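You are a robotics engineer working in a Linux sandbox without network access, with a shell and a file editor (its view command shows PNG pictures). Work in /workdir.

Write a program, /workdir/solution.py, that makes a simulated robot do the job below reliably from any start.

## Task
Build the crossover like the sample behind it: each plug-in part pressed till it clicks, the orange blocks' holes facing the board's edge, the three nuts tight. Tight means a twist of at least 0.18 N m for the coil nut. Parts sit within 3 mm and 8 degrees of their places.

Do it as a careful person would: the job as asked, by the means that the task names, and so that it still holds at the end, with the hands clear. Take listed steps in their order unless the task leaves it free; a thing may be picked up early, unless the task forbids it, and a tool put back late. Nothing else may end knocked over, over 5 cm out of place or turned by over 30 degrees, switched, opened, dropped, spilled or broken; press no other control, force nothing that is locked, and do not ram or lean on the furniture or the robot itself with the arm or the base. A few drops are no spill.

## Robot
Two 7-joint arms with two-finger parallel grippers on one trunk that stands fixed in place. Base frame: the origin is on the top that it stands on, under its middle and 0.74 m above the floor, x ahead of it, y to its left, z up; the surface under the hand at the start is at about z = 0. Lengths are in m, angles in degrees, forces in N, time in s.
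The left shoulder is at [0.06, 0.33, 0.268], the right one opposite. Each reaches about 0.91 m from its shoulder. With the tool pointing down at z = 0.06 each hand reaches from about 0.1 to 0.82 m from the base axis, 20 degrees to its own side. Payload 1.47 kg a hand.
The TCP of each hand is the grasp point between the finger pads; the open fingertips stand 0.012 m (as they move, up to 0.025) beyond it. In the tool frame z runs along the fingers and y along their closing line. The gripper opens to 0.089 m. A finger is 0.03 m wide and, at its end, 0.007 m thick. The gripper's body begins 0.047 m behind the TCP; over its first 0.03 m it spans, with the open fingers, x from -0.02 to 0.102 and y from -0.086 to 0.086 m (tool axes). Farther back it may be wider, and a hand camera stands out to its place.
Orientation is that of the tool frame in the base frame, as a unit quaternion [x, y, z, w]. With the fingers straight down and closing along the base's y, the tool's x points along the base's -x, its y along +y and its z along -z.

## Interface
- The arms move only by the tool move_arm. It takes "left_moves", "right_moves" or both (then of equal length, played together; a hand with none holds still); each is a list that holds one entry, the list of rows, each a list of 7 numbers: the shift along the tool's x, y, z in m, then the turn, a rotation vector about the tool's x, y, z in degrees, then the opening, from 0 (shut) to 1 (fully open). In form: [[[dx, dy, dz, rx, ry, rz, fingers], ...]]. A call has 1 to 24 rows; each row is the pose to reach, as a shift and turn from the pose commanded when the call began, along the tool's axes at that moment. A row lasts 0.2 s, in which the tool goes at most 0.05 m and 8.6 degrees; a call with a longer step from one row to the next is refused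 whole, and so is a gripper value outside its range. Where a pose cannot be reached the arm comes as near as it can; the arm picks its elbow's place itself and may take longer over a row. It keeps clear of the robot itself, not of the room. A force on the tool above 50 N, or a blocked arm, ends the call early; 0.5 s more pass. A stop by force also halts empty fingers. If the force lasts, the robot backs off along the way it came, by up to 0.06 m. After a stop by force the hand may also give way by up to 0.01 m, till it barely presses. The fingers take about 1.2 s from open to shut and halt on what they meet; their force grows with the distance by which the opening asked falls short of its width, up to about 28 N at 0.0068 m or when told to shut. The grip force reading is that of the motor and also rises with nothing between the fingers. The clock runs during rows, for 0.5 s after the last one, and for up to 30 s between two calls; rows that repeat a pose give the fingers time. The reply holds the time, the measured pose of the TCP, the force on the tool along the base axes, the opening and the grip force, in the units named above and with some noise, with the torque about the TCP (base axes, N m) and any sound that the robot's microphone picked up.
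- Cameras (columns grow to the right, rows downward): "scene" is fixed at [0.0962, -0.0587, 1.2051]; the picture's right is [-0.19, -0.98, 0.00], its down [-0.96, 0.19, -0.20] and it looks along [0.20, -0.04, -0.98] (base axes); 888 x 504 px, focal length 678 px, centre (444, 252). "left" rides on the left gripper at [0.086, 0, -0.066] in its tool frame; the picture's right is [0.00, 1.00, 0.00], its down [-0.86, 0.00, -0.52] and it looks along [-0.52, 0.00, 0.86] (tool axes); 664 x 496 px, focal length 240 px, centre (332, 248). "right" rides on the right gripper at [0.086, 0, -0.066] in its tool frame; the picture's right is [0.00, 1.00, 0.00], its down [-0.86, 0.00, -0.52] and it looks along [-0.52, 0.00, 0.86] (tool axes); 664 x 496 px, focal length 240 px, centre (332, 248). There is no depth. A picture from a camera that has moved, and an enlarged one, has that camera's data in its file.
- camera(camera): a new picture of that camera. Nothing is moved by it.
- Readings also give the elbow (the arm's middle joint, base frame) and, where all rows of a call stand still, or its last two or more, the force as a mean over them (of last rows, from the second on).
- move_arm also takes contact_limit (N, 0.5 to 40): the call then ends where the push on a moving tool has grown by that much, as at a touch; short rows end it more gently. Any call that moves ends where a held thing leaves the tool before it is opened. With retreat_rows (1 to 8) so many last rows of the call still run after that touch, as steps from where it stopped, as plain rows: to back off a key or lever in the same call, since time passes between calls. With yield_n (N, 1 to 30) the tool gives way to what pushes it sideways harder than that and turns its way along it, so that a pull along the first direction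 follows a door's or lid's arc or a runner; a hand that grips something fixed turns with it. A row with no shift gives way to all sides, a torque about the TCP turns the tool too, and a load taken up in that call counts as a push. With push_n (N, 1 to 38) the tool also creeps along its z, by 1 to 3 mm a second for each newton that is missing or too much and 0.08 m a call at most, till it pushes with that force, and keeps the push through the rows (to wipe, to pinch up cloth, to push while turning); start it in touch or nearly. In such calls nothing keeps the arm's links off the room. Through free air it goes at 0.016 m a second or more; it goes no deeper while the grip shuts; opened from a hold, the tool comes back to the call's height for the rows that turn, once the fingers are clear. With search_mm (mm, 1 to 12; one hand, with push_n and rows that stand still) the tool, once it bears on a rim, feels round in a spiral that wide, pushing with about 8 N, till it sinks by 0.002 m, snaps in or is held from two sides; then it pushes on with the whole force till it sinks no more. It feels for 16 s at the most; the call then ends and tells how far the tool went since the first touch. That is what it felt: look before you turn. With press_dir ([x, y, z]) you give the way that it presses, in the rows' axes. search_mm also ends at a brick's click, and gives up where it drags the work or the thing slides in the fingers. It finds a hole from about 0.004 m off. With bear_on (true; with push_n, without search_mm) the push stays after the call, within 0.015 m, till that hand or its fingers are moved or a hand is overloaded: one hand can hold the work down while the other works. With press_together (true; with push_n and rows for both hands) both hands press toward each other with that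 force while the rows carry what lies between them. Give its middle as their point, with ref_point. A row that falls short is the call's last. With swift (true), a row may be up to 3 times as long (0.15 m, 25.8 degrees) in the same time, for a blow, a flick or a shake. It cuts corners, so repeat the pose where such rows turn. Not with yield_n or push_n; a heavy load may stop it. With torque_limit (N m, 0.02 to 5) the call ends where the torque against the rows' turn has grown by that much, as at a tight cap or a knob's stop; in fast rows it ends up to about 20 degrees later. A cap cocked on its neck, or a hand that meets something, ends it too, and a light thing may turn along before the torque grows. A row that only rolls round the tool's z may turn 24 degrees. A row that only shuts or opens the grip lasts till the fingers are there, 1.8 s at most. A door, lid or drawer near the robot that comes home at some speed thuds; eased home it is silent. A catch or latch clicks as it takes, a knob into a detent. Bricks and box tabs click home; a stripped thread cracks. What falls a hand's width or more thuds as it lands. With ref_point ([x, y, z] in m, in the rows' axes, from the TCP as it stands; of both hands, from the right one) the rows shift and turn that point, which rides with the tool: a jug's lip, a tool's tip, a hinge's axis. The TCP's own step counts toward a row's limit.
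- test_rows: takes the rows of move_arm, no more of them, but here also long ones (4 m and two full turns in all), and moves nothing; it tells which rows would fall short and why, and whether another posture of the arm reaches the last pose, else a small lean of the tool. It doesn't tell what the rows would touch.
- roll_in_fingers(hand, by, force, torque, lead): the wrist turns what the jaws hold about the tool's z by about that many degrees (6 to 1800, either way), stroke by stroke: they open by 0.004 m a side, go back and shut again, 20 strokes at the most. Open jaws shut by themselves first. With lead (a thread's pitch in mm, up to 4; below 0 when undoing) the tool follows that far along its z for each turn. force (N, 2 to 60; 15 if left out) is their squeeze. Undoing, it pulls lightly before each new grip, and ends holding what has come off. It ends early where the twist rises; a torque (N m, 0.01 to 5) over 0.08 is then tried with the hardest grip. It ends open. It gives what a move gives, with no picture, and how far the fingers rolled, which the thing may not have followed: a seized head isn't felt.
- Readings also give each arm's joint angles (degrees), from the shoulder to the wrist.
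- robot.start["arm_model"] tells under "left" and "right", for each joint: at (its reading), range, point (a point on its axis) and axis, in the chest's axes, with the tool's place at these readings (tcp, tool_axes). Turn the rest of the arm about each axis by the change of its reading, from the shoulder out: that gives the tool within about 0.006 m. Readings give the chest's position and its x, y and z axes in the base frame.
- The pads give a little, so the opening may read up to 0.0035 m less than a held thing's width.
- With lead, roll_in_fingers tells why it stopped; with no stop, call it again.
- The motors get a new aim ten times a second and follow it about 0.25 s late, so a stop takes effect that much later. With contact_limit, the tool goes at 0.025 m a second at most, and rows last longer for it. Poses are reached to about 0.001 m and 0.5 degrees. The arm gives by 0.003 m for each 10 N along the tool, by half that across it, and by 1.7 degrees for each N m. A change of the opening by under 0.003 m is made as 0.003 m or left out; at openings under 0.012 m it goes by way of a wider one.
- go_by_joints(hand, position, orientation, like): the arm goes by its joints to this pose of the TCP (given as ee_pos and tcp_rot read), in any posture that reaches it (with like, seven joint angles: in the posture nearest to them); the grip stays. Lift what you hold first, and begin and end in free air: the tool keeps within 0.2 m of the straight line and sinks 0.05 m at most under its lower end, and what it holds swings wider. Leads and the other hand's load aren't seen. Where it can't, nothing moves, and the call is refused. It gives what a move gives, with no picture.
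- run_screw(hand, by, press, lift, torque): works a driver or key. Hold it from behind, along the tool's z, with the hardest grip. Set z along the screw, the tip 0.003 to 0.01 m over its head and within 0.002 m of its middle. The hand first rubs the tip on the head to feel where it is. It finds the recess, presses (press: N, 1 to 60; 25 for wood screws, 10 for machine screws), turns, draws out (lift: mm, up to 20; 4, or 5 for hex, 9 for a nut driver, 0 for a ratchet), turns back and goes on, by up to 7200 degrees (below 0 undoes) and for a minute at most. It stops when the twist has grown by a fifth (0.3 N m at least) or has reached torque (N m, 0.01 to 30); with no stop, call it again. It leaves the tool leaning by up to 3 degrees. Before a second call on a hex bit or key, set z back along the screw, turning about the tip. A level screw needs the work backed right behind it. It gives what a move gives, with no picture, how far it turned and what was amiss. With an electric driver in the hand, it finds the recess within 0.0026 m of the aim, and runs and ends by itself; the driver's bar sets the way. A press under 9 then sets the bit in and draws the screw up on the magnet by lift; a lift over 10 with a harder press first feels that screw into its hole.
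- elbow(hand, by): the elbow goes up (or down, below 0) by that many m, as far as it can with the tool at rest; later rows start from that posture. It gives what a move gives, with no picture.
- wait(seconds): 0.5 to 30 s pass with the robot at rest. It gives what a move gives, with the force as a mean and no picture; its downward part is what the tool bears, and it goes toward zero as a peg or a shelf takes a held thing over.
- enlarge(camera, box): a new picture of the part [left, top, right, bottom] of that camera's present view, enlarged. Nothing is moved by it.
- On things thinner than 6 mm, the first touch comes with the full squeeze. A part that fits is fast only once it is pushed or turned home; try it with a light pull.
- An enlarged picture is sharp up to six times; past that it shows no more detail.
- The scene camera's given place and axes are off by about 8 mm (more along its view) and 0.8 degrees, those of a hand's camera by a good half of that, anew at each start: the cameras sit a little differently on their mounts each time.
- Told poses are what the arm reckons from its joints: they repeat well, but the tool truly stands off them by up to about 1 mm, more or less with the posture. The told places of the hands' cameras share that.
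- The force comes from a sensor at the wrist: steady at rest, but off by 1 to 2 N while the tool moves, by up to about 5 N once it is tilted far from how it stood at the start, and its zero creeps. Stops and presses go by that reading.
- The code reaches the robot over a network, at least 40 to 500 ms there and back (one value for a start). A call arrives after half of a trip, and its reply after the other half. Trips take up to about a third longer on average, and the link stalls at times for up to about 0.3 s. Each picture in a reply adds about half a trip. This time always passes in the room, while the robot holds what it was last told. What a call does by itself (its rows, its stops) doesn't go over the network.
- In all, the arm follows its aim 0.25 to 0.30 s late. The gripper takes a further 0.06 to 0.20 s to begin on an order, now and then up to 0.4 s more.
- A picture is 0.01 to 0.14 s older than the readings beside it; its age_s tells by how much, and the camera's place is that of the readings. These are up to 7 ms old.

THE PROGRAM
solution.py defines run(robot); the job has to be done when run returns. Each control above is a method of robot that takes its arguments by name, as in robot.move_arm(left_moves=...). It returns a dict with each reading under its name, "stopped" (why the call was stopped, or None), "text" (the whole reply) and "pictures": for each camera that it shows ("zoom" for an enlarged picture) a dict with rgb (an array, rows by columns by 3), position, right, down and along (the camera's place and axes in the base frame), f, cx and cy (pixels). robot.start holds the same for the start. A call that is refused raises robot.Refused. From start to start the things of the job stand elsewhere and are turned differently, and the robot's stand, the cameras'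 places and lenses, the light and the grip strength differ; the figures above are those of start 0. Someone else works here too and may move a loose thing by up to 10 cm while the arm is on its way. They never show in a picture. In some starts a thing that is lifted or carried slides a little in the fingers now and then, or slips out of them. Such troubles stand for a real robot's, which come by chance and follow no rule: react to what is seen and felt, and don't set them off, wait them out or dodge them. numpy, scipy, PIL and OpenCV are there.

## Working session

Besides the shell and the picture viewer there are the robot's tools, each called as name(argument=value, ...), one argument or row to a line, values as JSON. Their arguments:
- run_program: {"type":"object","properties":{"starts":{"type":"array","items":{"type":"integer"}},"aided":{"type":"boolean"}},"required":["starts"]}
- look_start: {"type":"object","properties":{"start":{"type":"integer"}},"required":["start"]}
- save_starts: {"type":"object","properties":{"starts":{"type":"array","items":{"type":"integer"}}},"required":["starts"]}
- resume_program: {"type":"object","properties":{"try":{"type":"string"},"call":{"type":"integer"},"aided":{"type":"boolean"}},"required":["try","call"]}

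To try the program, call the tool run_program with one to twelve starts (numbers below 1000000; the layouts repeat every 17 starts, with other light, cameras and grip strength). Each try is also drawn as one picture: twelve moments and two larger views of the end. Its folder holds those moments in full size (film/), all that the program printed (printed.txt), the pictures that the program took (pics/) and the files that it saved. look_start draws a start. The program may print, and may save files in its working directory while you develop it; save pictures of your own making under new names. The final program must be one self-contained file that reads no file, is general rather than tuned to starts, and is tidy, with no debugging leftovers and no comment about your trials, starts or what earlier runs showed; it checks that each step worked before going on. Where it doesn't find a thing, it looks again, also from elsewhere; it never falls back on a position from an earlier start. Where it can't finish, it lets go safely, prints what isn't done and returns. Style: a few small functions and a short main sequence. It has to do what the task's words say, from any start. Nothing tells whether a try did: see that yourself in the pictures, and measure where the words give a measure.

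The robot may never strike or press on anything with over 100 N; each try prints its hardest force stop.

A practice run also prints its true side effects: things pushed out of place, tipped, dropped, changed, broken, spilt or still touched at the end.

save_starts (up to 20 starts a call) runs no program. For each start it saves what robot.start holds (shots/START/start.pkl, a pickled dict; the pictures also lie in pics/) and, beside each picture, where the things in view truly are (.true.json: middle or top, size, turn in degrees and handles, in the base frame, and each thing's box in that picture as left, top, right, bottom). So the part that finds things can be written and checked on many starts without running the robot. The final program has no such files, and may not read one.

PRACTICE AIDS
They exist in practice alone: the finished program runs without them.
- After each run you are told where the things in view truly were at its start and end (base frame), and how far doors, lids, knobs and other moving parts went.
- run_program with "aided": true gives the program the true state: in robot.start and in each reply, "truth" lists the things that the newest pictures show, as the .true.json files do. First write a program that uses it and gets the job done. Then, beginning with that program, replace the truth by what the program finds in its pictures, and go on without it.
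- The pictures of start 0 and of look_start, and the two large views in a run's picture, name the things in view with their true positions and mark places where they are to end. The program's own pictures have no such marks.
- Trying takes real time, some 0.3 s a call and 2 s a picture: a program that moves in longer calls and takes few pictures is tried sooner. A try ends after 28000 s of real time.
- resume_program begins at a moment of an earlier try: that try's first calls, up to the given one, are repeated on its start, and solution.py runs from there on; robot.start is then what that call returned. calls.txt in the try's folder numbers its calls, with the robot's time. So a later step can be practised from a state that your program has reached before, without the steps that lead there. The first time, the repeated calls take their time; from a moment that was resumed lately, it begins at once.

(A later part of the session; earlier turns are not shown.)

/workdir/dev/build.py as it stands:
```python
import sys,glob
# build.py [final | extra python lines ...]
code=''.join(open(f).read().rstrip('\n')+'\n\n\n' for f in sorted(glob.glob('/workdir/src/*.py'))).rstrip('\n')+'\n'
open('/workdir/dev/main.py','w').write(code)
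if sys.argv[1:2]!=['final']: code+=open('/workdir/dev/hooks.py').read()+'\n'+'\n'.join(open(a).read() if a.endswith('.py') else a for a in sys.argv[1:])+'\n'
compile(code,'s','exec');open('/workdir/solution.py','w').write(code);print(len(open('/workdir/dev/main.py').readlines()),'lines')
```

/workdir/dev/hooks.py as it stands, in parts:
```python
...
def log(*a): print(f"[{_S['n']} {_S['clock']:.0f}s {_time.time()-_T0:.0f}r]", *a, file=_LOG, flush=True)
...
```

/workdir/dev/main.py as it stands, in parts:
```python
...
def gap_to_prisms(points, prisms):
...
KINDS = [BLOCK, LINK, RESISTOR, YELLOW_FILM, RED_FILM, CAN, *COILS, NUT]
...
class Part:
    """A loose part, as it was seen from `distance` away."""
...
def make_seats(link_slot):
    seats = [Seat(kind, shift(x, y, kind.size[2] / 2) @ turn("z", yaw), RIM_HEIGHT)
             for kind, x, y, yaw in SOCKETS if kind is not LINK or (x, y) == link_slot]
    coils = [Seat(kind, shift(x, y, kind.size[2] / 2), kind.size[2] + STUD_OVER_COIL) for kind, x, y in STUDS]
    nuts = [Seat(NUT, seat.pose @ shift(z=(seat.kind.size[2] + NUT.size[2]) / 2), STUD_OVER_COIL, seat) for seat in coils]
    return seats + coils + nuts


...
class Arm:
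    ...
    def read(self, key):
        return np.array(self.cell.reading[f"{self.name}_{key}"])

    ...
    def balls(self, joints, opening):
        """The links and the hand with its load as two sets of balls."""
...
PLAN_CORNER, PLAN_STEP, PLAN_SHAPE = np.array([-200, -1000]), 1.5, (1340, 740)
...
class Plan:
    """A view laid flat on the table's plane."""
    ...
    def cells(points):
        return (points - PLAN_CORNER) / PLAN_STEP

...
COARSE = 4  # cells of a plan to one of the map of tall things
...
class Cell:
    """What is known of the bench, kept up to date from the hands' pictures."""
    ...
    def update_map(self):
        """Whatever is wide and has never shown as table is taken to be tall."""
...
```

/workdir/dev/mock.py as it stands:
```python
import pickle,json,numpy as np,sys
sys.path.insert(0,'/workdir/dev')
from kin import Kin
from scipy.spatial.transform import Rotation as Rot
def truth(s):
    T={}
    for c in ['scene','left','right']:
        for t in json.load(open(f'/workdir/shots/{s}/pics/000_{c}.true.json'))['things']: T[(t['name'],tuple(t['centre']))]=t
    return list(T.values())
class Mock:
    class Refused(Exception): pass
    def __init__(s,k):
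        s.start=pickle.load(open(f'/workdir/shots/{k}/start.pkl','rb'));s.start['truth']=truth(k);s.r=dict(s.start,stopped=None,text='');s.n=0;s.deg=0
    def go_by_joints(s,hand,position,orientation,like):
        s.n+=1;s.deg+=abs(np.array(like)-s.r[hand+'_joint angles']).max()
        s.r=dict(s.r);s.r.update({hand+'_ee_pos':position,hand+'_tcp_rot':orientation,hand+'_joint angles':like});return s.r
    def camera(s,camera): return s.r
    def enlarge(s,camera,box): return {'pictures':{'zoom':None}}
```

run_program(
  starts=[35,19,23,28],
  aided=true,
)

```text
start 35: the program ran to its end; ended at 2174 s after 1127 calls; force stops 0; side effects: none; picture: runs/024_start35/film.png
truly, at the start (base frame, m): crossover board middle [0.3, -0.1, 0.026], turned -90.0 degrees; large coil middle [0.136, 0.165, 0.016], turned -169.0 degrees; medium coil middle [0.461, -0.064, 0.014], turned -72.0 degrees; small coil middle [0.141, -0.031, 0.011], turned 171.0 degrees; coil nut middle [0.472, 0.046, 0.009], turned 90.0 degrees; coil nut middle [0.304, 0.097, 0.009], turned -6.0 degrees; coil nut middle [0.349, 0.107, 0.009], turned -78.0 degrees; round capacitor middle [0.298, -0.514, 0.013], turned -31.0 degrees; round capacitor middle [0.334, -0.299, 0.013], turned -10.0 degrees; film capacitor middle [0.218, -0.431, 0.009], turned 170.0 degrees; film capacitor middle [0.145, -0.105, 0.007], turned 14.0 degrees; power resistor middle [0.144, -0.449, 0.006], turned -141.0 degrees; power resistor middle [0.494, 0.148, 0.006], turned -172.0 degrees; terminal block middle [0.226, -0.306, 0.011], turned -102.0 degrees; terminal block middle [0.434, -0.338, 0.011], turned -103.0 degrees; terminal block middle [0.271, -0.452, 0.008], turned -76.0 degrees
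truly, at the end (base frame, m): crossover board middle [0.299, -0.101, 0.026], turned -90.0 degrees; large coil middle [0.354, 0.0, 0.026], turned -174.0 degrees; medium coil middle [0.355, -0.093, 0.023], turned 69.0 degrees; small coil middle [0.354, -0.18, 0.021], turned 60.0 degrees; coil nut middle [0.354, -0.179, 0.04], turned 113.0 degrees; coil nut middle [0.354, -0.093, 0.045], turned -67.0 degrees; coil nut middle [0.354, 0.001, 0.05], turned -143.0 degrees; round capacitor middle [0.287, -0.031, 0.031], turned 41.0 degrees; round capacitor middle [0.287, 0.021, 0.031], turned 54.0 degrees; film capacitor middle [0.287, -0.089, 0.025], turned 90.0 degrees; film capacitor middle [0.287, -0.146, 0.022], turned 89.0 degrees; power resistor middle [0.271, -0.213, 0.019], turned -90.0 degrees; power resistor middle [0.309, -0.213, 0.019], turned -90.0 degrees; terminal block middle [0.229, -0.032, 0.021], turned -90.0 degrees; terminal block middle [0.229, 0.02, 0.021], turned -90.0 degrees; terminal block middle [0.229, -0.084, 0.021], turned -90.0 degrees

start 19: the program ran to its end; ended at 2571 s after 1284 calls; force stops 2, the hardest at 50 N; side effects: none; picture: runs/024_start19/film.png
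truly, at the start (base frame, m): crossover board middle [0.3, -0.2, 0.026], turned -90.0 degrees; large coil middle [0.324, 0.221, 0.016], turned 96.0 degrees; medium coil middle [0.285, 0.05, 0.014], turned 26.0 degrees; small coil middle [0.601, 0.125, 0.011], turned 54.0 degrees; coil nut middle [0.352, -0.002, 0.009], turned -114.0 degrees; coil nut middle [0.406, -0.001, 0.009], turned -15.0 degrees; coil nut middle [0.418, 0.072, 0.009], turned -176.0 degrees; round capacitor middle [0.104, -0.506, 0.013], turned -50.0 degrees; round capacitor middle [0.158, -0.168, 0.013], turned -137.0 degrees; film capacitor middle [0.492, -0.529, 0.009], turned 43.0 degrees; film capacitor middle [0.52, -0.421, 0.007], turned -166.0 degrees; power resistor middle [0.425, -0.456, 0.006], turned -132.0 degrees; power resistor middle [0.153, 0.043, 0.006], turned 146.0 degrees; terminal block middle [0.243, -0.47, 0.008], turned -144.0 degrees; terminal block middle [0.358, -0.409, 0.008], turned -28.0 degrees; terminal block middle [0.272, -0.55, 0.011], turned -42.0 degrees
truly, at the end (base frame, m): crossover board middle [0.3, -0.2, 0.026], turned -90.0 degrees; large coil middle [0.355, -0.097, 0.026], turned 97.0 degrees; medium coil middle [0.354, -0.192, 0.023], turned -40.0 degrees; small coil middle [0.355, -0.278, 0.021], turned 59.0 degrees; coil nut middle [0.354, -0.098, 0.05], turned -148.0 degrees; coil nut middle [0.355, -0.192, 0.045], turned -28.0 degrees; coil nut middle [0.355, -0.278, 0.04], turned 78.0 degrees; round capacitor middle [0.287, -0.13, 0.031], turned 59.0 degrees; round capacitor middle [0.287, -0.078, 0.031], turned -8.0 degrees; film capacitor middle [0.287, -0.188, 0.025], turned -90.0 degrees; film capacitor middle [0.288, -0.245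, 0.022], turned -90.0 degrees; power resistor middle [0.31, -0.312, 0.019], turned 90.0 degrees; power resistor middle [0.272, -0.312, 0.019], turned 90.0 degrees; terminal block middle [0.229, -0.13, 0.021], turned -90.0 degrees; terminal block middle [0.229, -0.078, 0.021], turned -91.0 degrees; terminal block middle [0.229, -0.182, 0.021], turned -90.0 degrees

start 23: the program ran to its end; ended at 1952 s after 977 calls; force stops 0; side effects: none; picture: runs/024_start23/film.png
truly, at the start (base frame, m): crossover board middle [0.263, -0.093, 0.026], turned -170.0 degrees; large coil middle [0.603, 0.138, 0.016], turned 66.0 degrees; medium coil middle [0.332, 0.183, 0.014], turned 165.0 degrees; small coil middle [0.077, 0.206, 0.011], turned 13.0 degrees; coil nut middle [0.328, 0.093, 0.009], turned 51.0 degrees; coil nut middle [0.5, 0.146, 0.009], turned -129.0 degrees; coil nut middle [0.348, 0.271, 0.009], turned -86.0 degrees; round capacitor middle [0.372, -0.251, 0.013], turned 100.0 degrees; round capacitor middle [0.233, -0.253, 0.013], turned -15.0 degrees; film capacitor middle [0.44, -0.302, 0.009], turned -1.0 degrees; film capacitor middle [0.506, -0.384, 0.007], turned 64.0 degrees; power resistor middle [0.372, -0.539, 0.006], turned 15.0 degrees; power resistor middle [0.229, 0.143, 0.006], turned 172.0 degrees; terminal block middle [0.307, -0.262, 0.011], turned -122.0 degrees; terminal block middle [0.406, -0.393, 0.011], turned -114.0 degrees; terminal block middle [0.347, -0.349, 0.008], turned 142.0 degrees
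truly, at the end (base frame, m): crossover board middle [0.263, -0.092, 0.026], turned -170.0 degrees; large coil middle [0.373, -0.128, 0.026], turned 27.0 degrees; medium coil middle [0.28, -0.145, 0.023], turned 136.0 degrees; small coil middle [0.196, -0.16, 0.021], turned -35.0 degrees; coil nut middle [0.373, -0.128, 0.05], turned 36.0 degrees; coil nut middle [0.28, -0.145, 0.045], turned 142.0 degrees; coil nut middle [0.196, -0.16, 0.04], turned -179.0 degrees; round capacitor middle [0.329, -0.068, 0.031], turned -94.0 degrees; round capacitor middle [0.381, -0.058, 0.031], turned 59.0 degrees; film capacitor middle [0.272, -0.078, 0.025], turned -169.0 degrees; film capacitor middle [0.216, -0.088, 0.022], turned 10.0 degrees; power resistor middle [0.148, -0.084, 0.019], turned 10.0 degrees; power resistor middle [0.154, -0.122, 0.019], turned 10.0 degrees; terminal block middle [0.37, -0.001, 0.021], turned -169.0 degrees; terminal block middle [0.268, -0.02, 0.021], turned -170.0 degrees; terminal block middle [0.319, -0.01, 0.021], turned -170.0 degrees

start 28: the program ran to its end; ended at 1262 s after 1031 calls; force stops 0; side effects: none; picture: runs/024_start28/film.png
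truly, at the start (base frame, m): crossover board middle [0.26, -0.271, 0.026], turned -101.0 degrees; large coil middle [0.187, 0.077, 0.016], turned -79.0 degrees; medium coil middle [0.244, -0.028, 0.014], turned -161.0 degrees; small coil middle [0.514, -0.071, 0.011], turned -62.0 degrees; coil nut middle [0.414, -0.13, 0.009], turned -179.0 degrees; coil nut middle [0.477, -0.011, 0.009], turned -65.0 degrees; coil nut middle [0.557, 0.052, 0.009], turned -62.0 degrees; round capacitor middle [0.564, -0.631, 0.013], turned -33.0 degrees; round capacitor middle [0.397, -0.63, 0.013], turned 20.0 degrees; film capacitor middle [0.519, -0.516, 0.009], turned 145.0 degrees; film capacitor middle [0.384, -0.502, 0.007], turned -109.0 degrees; power resistor middle [0.494, -0.71, 0.006], turned 129.0 degrees; power resistor middle [0.118, -0.055, 0.006], turned -104.0 degrees; terminal block middle [0.343, -0.485, 0.011], turned -98.0 degrees; terminal block middle [0.418, -0.551, 0.011], turned -144.0 degrees; terminal block middle [0.145, -0.602, 0.008], turned 174.0 degrees
truly, at the end (base frame, m): crossover board middle [0.26, -0.271, 0.026], turned -101.0 degrees; large coil middle [0.187, 0.077, 0.016], turned -79.0 degrees; medium coil middle [0.244, -0.028, 0.014], turned -161.0 degrees; small coil middle [0.514, -0.071, 0.011], turned -62.0 degrees; coil nut middle [0.414, -0.13, 0.009], turned -179.0 degrees; coil nut middle [0.477, -0.011, 0.009], turned -65.0 degrees; coil nut middle [0.557, 0.052, 0.009], turned -62.0 degrees; round capacitor middle [0.564, -0.631, 0.013], turned -33.0 degrees; round capacitor middle [0.397, -0.63, 0.013], turned 20.0 degrees; film capacitor middle [0.519, -0.516, 0.009], turned 145.0 degrees; film capacitor middle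 [0.384, -0.502, 0.007], turned -109.0 degrees; power resistor middle [0.494, -0.71, 0.006], turned 129.0 degrees; power resistor middle [0.118, -0.055, 0.006], turned -104.0 degrees; terminal block middle [0.343, -0.485, 0.011], turned -98.0 degrees; terminal block middle [0.418, -0.551, 0.011], turned -144.0 degrees; terminal block middle [0.145, -0.602, 0.008], turned 174.0 degrees
, line 409, in _iterencode_dict
    yield from chunks
    yield buf + _floatstr(value)
                ~~~~~~~~~^^^^^^^
RecursionError: maximum recursion depth exceeded
```

```bash
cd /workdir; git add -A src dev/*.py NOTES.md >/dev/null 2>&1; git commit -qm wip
cat > dev/sum.py <<'E'
import sys,re,glob
for f in sorted(glob.glob(f'/workdir/runs/{sys.argv[1]}*/log.txt')):
    L=open(f).read().split('\n');cnt=lambda k:sum(k in l for l in L)
    print('#',f[14:-8],'plans',cnt(' plan '),'fitted',cnt('FITTED'),'search',cnt('SEARCH'),'refused',cnt('REFUSED'),'real',re.findall(r'(\d+)r\]',''.join(L))[-1]);name='';last=None;rep=0
    for l in L:
        o=None
        if '== fill' in l: name=l.split('fill ')[1].split(' [')[0][:10]
        elif 'TROUBLE' in l: o=f"{name}: {l.split('TROUBLE')[1].strip()[:60]}"
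        elif 'SLIP' in l: o=name+' '+re.sub(r'array|\s+','',l.split('SLIP')[1])[:50]
        elif 'END' in l or 'DEVIATES' in l or 'thud' in l or 'crack' in l or ('FITTED' in l and 'False' in l) or 'above 50' in l or 'Error' in l or 'out of reach' in l or 'blocked' in l: o=name+' '+l.split('] ',1)[-1][:210]
        if o and o==last: rep+=1;continue
        if o:
            if rep: print('      x',rep);rep=0
            print('  ',l.split()[0],o);last=o
E
python dev/sum.py 024 | cut -c1-250
```

```text
# 024_start19 plans 40 fitted 16 search 9 refused 2 real 1983
   [335 terminal b: the terminal block is no longer there
   [340 terminal b: found no way to bring the terminal block to its place
   [589 level link: the level link does not click
      x 2
   [1282 coil nut END []
# 024_start23 plans 31 fitted 16 search 4 refused 0 real 1596
   [207 round capa: the round capacitor has moved
   [415 power resi: found no power resistor where one seemed to be
   [675 small coil: found no free way for the arm
   [977 coil nut END []
# 024_start28 plans 0 fitted 0 search 0 refused 1 real 562
   [27 : found no free way for the arm
   RecursionError:  RecursionError: maximum recursion depth exceeded
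   [1031  END []
# 024_start35 plans 38 fitted 16 search 10 refused 1 real 1726
   [315 power resi: the power resistor is no longer there
   [468 level link: the level link does not click
   [499 terminal b    . go_by_joints right  [ 379.7 -458.7   88.1] F [0.5, 0.3, -1.1] w40.8 j7 145 ['the right wrist leant on something, up to 18 N', 'stops so far: 1', 'stopped (right hand): the arm was blocked; the commanded po
   [499 terminal b: the arm did not get to where it was sent
   [620 level link: the level link does not click
   [634 terminal b    . go_by_joints right  [ 388.3 -434.4   93.1] F [0.5, 0.7, -0.8] w40.0 j7 -129 ['the right wrist leant on something, up to 20 N', 'stops so far: 2', 'stopped (right hand): the arm was blocked (hand on somethi
   [634 terminal b: the arm did not get to where it was sent
   [1126 coil nut END []bash: git: command not found
```

```bash
cd /workdir && mkdir -p bak && cp -r src bak/src024; head -12 runs/024_start28/log.txt | cut -c1-250; grep -n -m3 -A1 'File "solution' runs/024_start28/log.txt | head -3;  grep 'File "solution' runs/024_start28/log.txt | head -9; echo; grep -B7 'leant' runs/024_start35/log.txt | grep -v likely | cut -c1-330; echo; grep -i 'stops so far' runs/024_start19/log.txt | head -3 | cut -c1-300
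```

```text
[18 25s 19r] calibrate left 4 [ 0.8  5.   1.8  0.1 -0.  -0. ] [ 260.2 -271.2    9.6] x-101.2 top[0. 0. 1.]
[27 43s 32r] TROUBLE found no free way for the arm
[1031 1262s 562r] REFUSED go_by_joints maximum recursion depth exceeded {'position': [0.3, -0.37, 0.19], 'like': [-35.17, 1.6, 62.91, 138.44, -35.67, 101.29, 42.92]}
[1031 1262s 562r] Traceback (most recent call last):
  File "solution.py", line 1485, in run
    try: _run(robot)
         ~~~~^^^^^^^
  File "solution.py", line 1398, in run
    survey(cell)
    ~~~~~~^^^^^^
  File "solution.py", line 1443, in g
    t = _time.process_time(); r = f(*a, **k); _S['dt'] = _time.process_time() - t
5:  File "solution.py", line 1485, in run
6-    try: _run(robot)
--
  File "solution.py", line 1485, in run
  File "solution.py", line 1398, in run
  File "solution.py", line 1443, in g
  File "solution.py", line 973, in survey
  File "solution.py", line 952, in calibrate_on_board
  File "solution.py", line 915, in look_at
  File "solution.py", line 427, in go
  File "solution.py", line 414, in travel
  File "solution.py", line 408, in swing

[477 808s 559r] inspected [ 272.  -451.5    8. ] x-75.7 top[-1.  -0.2  0. ] flips 1 [('terminal ', array([-1. , -0.5,  0. ]), -76.0, 90)]
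[477 808s 560r] plan 0.9s right SHIFT tilt 20 w 22/38 to [ 380. -440.] q [  29.  -51.  -73.  156.  -36.   67. -111.] [  9.  -7. -18. 147. -27.  50. 132.]
[488 836s 575r] == fill terminal block [-18. -70.] try 0
[493 842s 583r] inspected [ 379.6 -440.2    8. ] x59.0 top[ 0.9 -0.5  0. ] flips 1 [('terminal ', array([-0.6, -0.8,  0. ]), 59.0, 90)]
[493 842s 584r] plan 0.3s right FLIP tilt 60 w 24/40 to [ 380. -440.] q [ 21.  63. -63.  91.  35. 120. 153.] [-21.  14.  -1. 122.   5.  74.   6.]
[499 853s 589r]    . go_by_joints right  [ 379.7 -458.7   88.1] F [0.5, 0.3, -1.1] w40.8 j7 145 ['the right wrist leant on something, up to 18 N', 'stops so far: 1', 'stopped (right hand): the arm was blocked; the commanded pose is now the measured one']
--
[629 1056s 746r] inspected [ 379.4 -440.2    8. ] x59.1 top[ 0.9 -0.5  0. ] flips 1 [('terminal ', array([-0.4, -0.8,  0. ]), 59.0, 90)]
[629 1056s 747r] plan 0.9s right FLIP tilt 60 w 24/40 to [ 380. -440.] q [ -63.   53.   50.   93.  -16.  109. -150.] [-21.  14.  -1. 122.   5.  74.   6.]
[630 1061s 748r]    . move_arm right  [ 396.4 -437.   113.6] F [-0.3, -0.2, 0.3] w40.0 j7 -26 ['stops so far: 1']
[631 1063s 750r]    . go_by_joints right  [ 350.2 -436.8   60.5] F [0.2, 0.1, -0.5] w40.0 j7 -78 ['stops so far: 1']
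[632 1064s 750r]    . go_by_joints right  [ 381.7 -436.8  125.7] F [0.1, 0.4, -0.4] w40.0 j7 -89 ['stops so far: 1']
[633 1066s 751r]    . go_by_joints right  [ 386.9 -434.1   96.8] F [0.5, 0.4, -1.0] w40.0 j7 -120 ['stops so far: 1']
[634 1067s 751r]    . go_by_joints right  [ 388.3 -434.4   93.1] F [0.5, 0.7, -0.8] w40.0 j7 -129 ['the right wrist leant on something, up to 20 N', 'stops so far: 2', 'stopped (right hand): the arm was blocked (hand on something outside); the commanded pose is now the measured one']

[588 1031s 684r]    . move_arm right 33 [ 232.5 -240.2   41. ] F [0.3, 0.0, 1.5] w20.9 j7 -24 ['stops so far: 1, the hardest at 50 N', 'stopped in row 8 (right hand): the force on the tool passed its limit at 50 N (the readings are from after the stop); the commanded pose is now the measured one']
[589 1032s 685r]    . move_arm right  [ 232.9 -241.1   95.1] F [0.6, 0.5, 0.0] w20.9 j7 -22 ['stops so far: 1, the hardest at 50 N']
[590 1035s 687r]    . go_by_joints right  [ 369.6 -265.1  156.1] F [0.4, -0.1, -0.1] w20.9 j7 -26 ['stops so far: 1, the hardest at 50 N']
```

View /workdir/runs/024_start35/film.png

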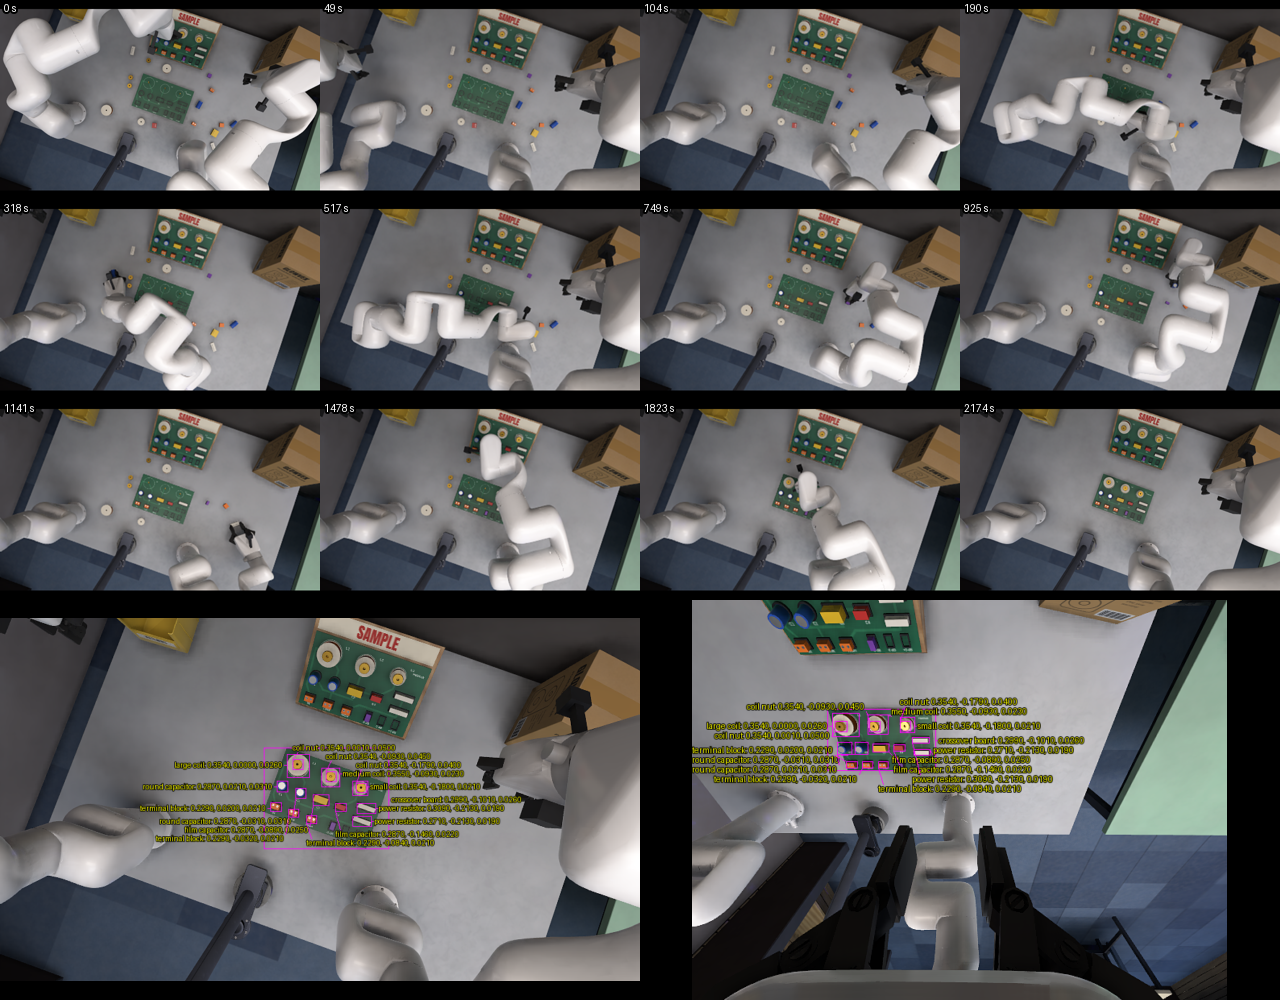

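```bash
cd /workdir && cat > dev/state.py <<'E'
import sys,time,pickle,glob;sys.path.insert(0,'/workdir/dev')
from mock import *
exec(open('/workdir/dev/main.py').read());np.set_printoptions(precision=1,suppress=True,linewidth=200)
def load(f):
    d=pickle.load(open(f,'rb'));m=Mock(int(f.split('start')[1].split('/')[0])%17);m.start['arm_model']=d['model'];c=Cell(m);m.r=c.reading=dict(d['reading'],stopped=None,text='')
    c.floor,c.seen,c.sample,c.board,c.walls=[d[k] for k in('floor','seen','sample','board','walls')];K={k.name:k for k in KINDS}
    c.parts=[Part(K[n],*r) for n,*r in d['parts']];c.seats=make_seats(max(d['slot'],key=d['slot'].count))
    for s,(s.filled,s.done,s.tries) in zip(c.seats,d['seats']): pass
    for a,(a.mount,a.white) in zip(c.arms,d['arms']): pass
    c.active=c.arms[d['active']=='right'];c.update_map();return m,c
def mapimg(c,balls=None,S=2):
    a=np.zeros((*c.seen.shape,3),np.uint8);a[c.seen]=(60,60,120);a[c.floor]=(170,170,170);a[c.clearance==0]//=2;a[c.clearance==0,2]=255
    a[gap_to_prisms(c.grid,c.prisms)==0]=(0,150,0)
    a=cv2.resize(a,None,fx=S,fy=S,interpolation=cv2.INTER_NEAREST)
    for b in [] if balls is None else balls: cv2.circle(a,tuple(np.int32((Plan.cells(b[:2])/COARSE+.5)*S)),int(b[3]/6*S),(255,0,0),1)
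    return cv2.flip(cv2.transpose(a),-1)
if __name__=='__main__':
    ims=[]
    for f in sys.argv[1:]:
        m,c=load(f);ims.append(mapimg(c))
    cv2.imwrite('view/a.png',np.vstack(ims))
E
cat > dev/t31.py <<'E'
from state import *
m,c=load('runs/024_start35/s0488.pkl');a=c.arms[1];q=np.array([21,63,-63,91,35,120,153.])
b=np.vstack(a.balls(q,40));print(b[7:18], c.walls)
im=mapimg(c,b,3)
p=cv2.imread('runs/024_start35/pics/000_scene.png');import json;j=json.load(open('runs/024_start35/pics/000_scene.json'))
R=np.array([j['right'],j['down'],j['along']]);g=np.dstack([*np.indices((1002,555))[::-1]*2.0+PLAN_CORNER[:,None,None],np.zeros((1002,555))]);s=(g-np.array(j['position'])*1e3)@R.T
u=np.float32(s[...,:2]/s[...,2:]*j['f']+[j['cx'],j['cy']]);t=cv2.flip(cv2.transpose(cv2.remap(p,u[...,0],u[...,1],1)),-1)
cv2.imwrite('view/a.png',np.vstack([im[:,:1002],t]))
E
cd dev && python t31.py 2>&1 | tail -1; cd ..; PYTHONPATH=dev python dev/t31.py
```

```text
FileNotFoundError: [Errno 2] No such file or directory: 'runs/024_start35/s0488.pkl'Traceback (most recent call last):
  File "/workdir/dev/t31.py", line 1, in <module>
    from state import *
  File "/workdir/dev/state.py", line 3, in <module>
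    exec(open('/workdir/dev/main.py').read());np.set_printoptions(precision=1,suppress=True,linewidth=200)
    ~~~~^^^^^^^^^^^^^^^^^^^^^^^^^^^^^^^^^^^^^
  File "<string>", line 8, in <module>
ModuleNotFoundError: No module named 'cv2'
```

View /workdir/view/a.png

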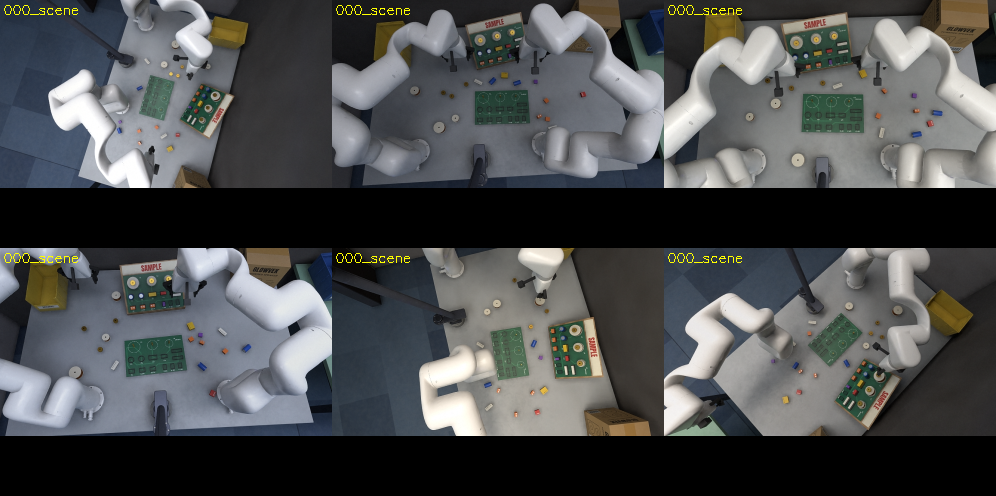

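```bash
cd /workdir && python dev/t31.py
```

```text
[[ 375.2 -339.2  428.6   56. ]
 [ 433.  -350.9  410.7   58. ]
 [ 465.  -359.7  356.5   52. ]
 [ 491.5 -399.6  335.    50. ]
 [ 494.2 -478.1  326.    36. ]
 [ 505.4 -523.3  314.1   40. ]
 [ 536.5 -543.   290.9   48. ]
 [ 566.1 -514.1  273.2   46. ]
 [ 573.5 -545.3  234.8   52. ]
 [ 551.5 -545.8  197.1   48. ]
 [ 518.3 -525.7  174.4   46. ]] [680.4 540.  717. ]
```

View /workdir/view/a.png

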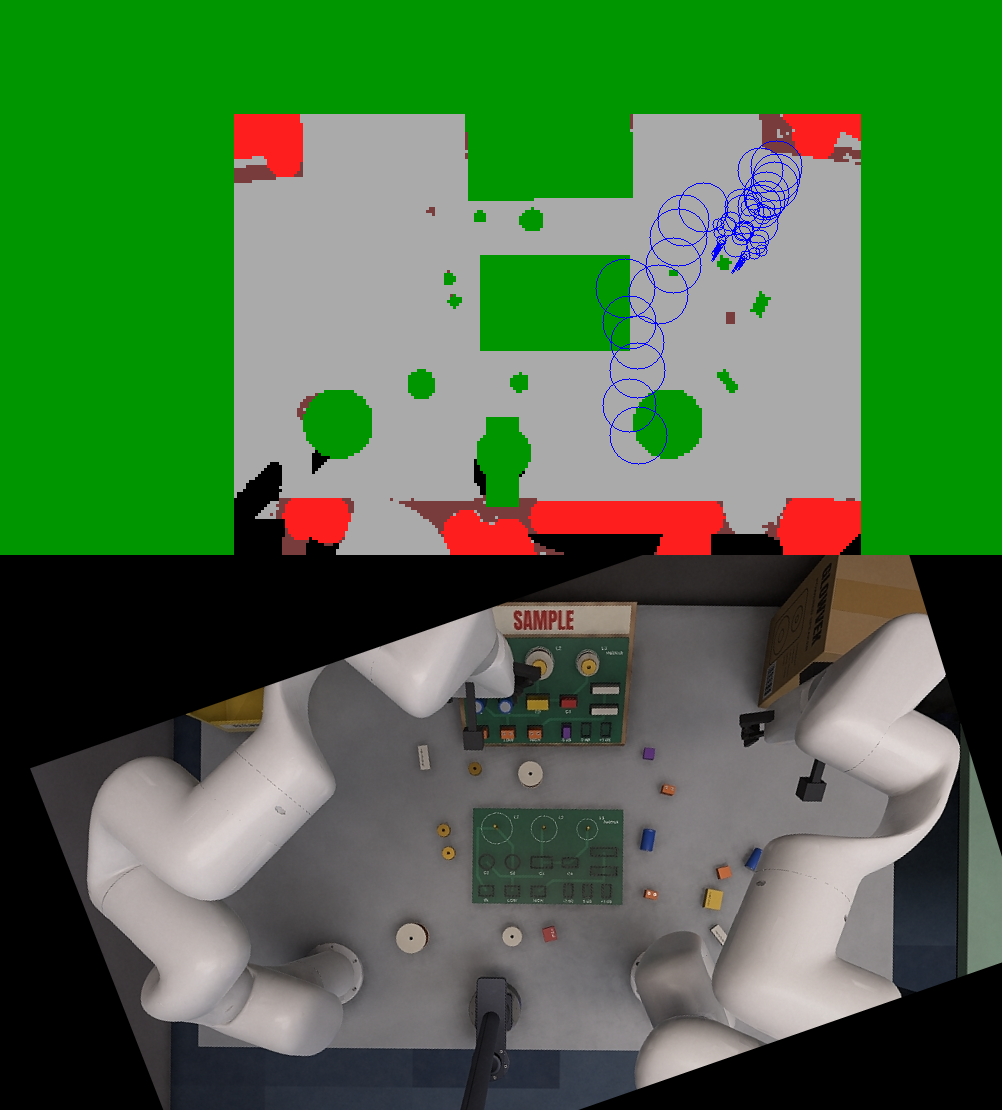

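```bash
cd /workdir && cat dev/vis0.py dev/data.py; grep -o '"[^"]*\(box\|bin\|carton\)[^"]*"' -h shots/*/pics/*.true.json | sort | uniq -c
```

```text
import sys,time;sys.path.insert(0,'/workdir/dev')
from data import *
for f in 'a_geometry b_parts c_arm d_vision'.split(): exec(compile(open(f'/workdir/src/{f}.py').read(),f,'exec'))
np.set_printoptions(precision=2,suppress=True,linewidth=200)
class O: pass
def cellof(D):
    c=O();c.robot=O();c.robot.start=D['start'];c.reading=D['start'];c.arms=[Arm(c,n) for n in('left','right')]
    for a in c.arms: a.white=np.ones(3)*128
    return c
def views(D):
    c=cellof(D);V=[]
    for d in D['shots']:
        c.reading=d['reading'];arm=c.arms[d['hand']=='right'];v=View(arm,d['pic']);v.tag=d['tag'];v.zoom=View(arm,d['zoom']) if 'zoom' in d else None
        if not hasattr(arm,'wb'):
            for _ in range(2):
                p=Plan(v);m=p.grey&(abs(np.arange(PLAN_SHAPE[1])*1.5-200-300)<200)&(abs(np.arange(PLAN_SHAPE[0])*1.5-1000)<350)[:,None]
                arm.white=arm.white*np.median(p.rgb[m],0)
            arm.wb=1
        V.append(v)
    T={}
    for d in D['shots']:
        tr=d['truth'];tr=tr['things'] if isinstance(tr,dict) else tr
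        for t in tr or []: T[(t['name'],tuple(np.round(np.array(t['centre'])/.02)))]=t
    return V,list(T.values())
KN=dict(nut=NUT,yellow=YELLOW_FILM,red=RED_FILM,block=BLOCK,link=LINK,round=CAN,resistor=RESISTOR,**{k.name:k for k in COILS})
def calibrated(r):
    import os
    V,T=views(load(r));f=r+'/mount.pkl'
    arms=list({v.arm.name:v.arm for v in V}.values())
    if not os.path.exists(f):
        M={}
        for arm in arms:
            S=[(v,find_board(Plan(v))) for v in V if v.arm is arm and v.tag=='board'];B=calibrate(arm,S);M[arm.name]=arm.mount
            b=[t for t in T if 'board' in t['name']][0]
            print(r[-2:],arm.name,six_of(arm.mount),'board err',B[:2,3]-np.array(b['centre'][:2])*1e3,'scatter',np.round([norm(find_board(Plan(v))[:3,3]-B[:3,3]) for v,_ in S],1))
        pickle.dump(M,open(f,'wb'))
    M=pickle.load(open(f,'rb'))
    for arm in arms: arm.mount=M[arm.name]
    return V,T
import pickle,glob,numpy as np
RUNS=sorted(glob.glob('/workdir/runs/01[57]_start*'))
def load(r): return pickle.load(open(r+'/out.pkl','rb'))
def kind_of(t):
    n=t['name'];s=t['size']
    if 'film' in n: return 'yellow' if s[0]>.03 else 'red'
    return {'coil nut':'nut','power resistor':'resistor','terminal block':'block','level link':'link','round capacitor':'round'}.get(n,n)
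    608 "box"
```

```bash
cd /workdir; wc -l src/*.py dev/hooks.py dev/build.py
```

```text
   94 src/a_geometry.py
  120 src/b_parts.py
  228 src/c_arm.py
  329 src/d_vision.py
  241 src/e_cell.py
  139 src/f_plan.py
  253 src/g_job.py
   81 dev/hooks.py
    6 dev/build.py
 1491 total
```

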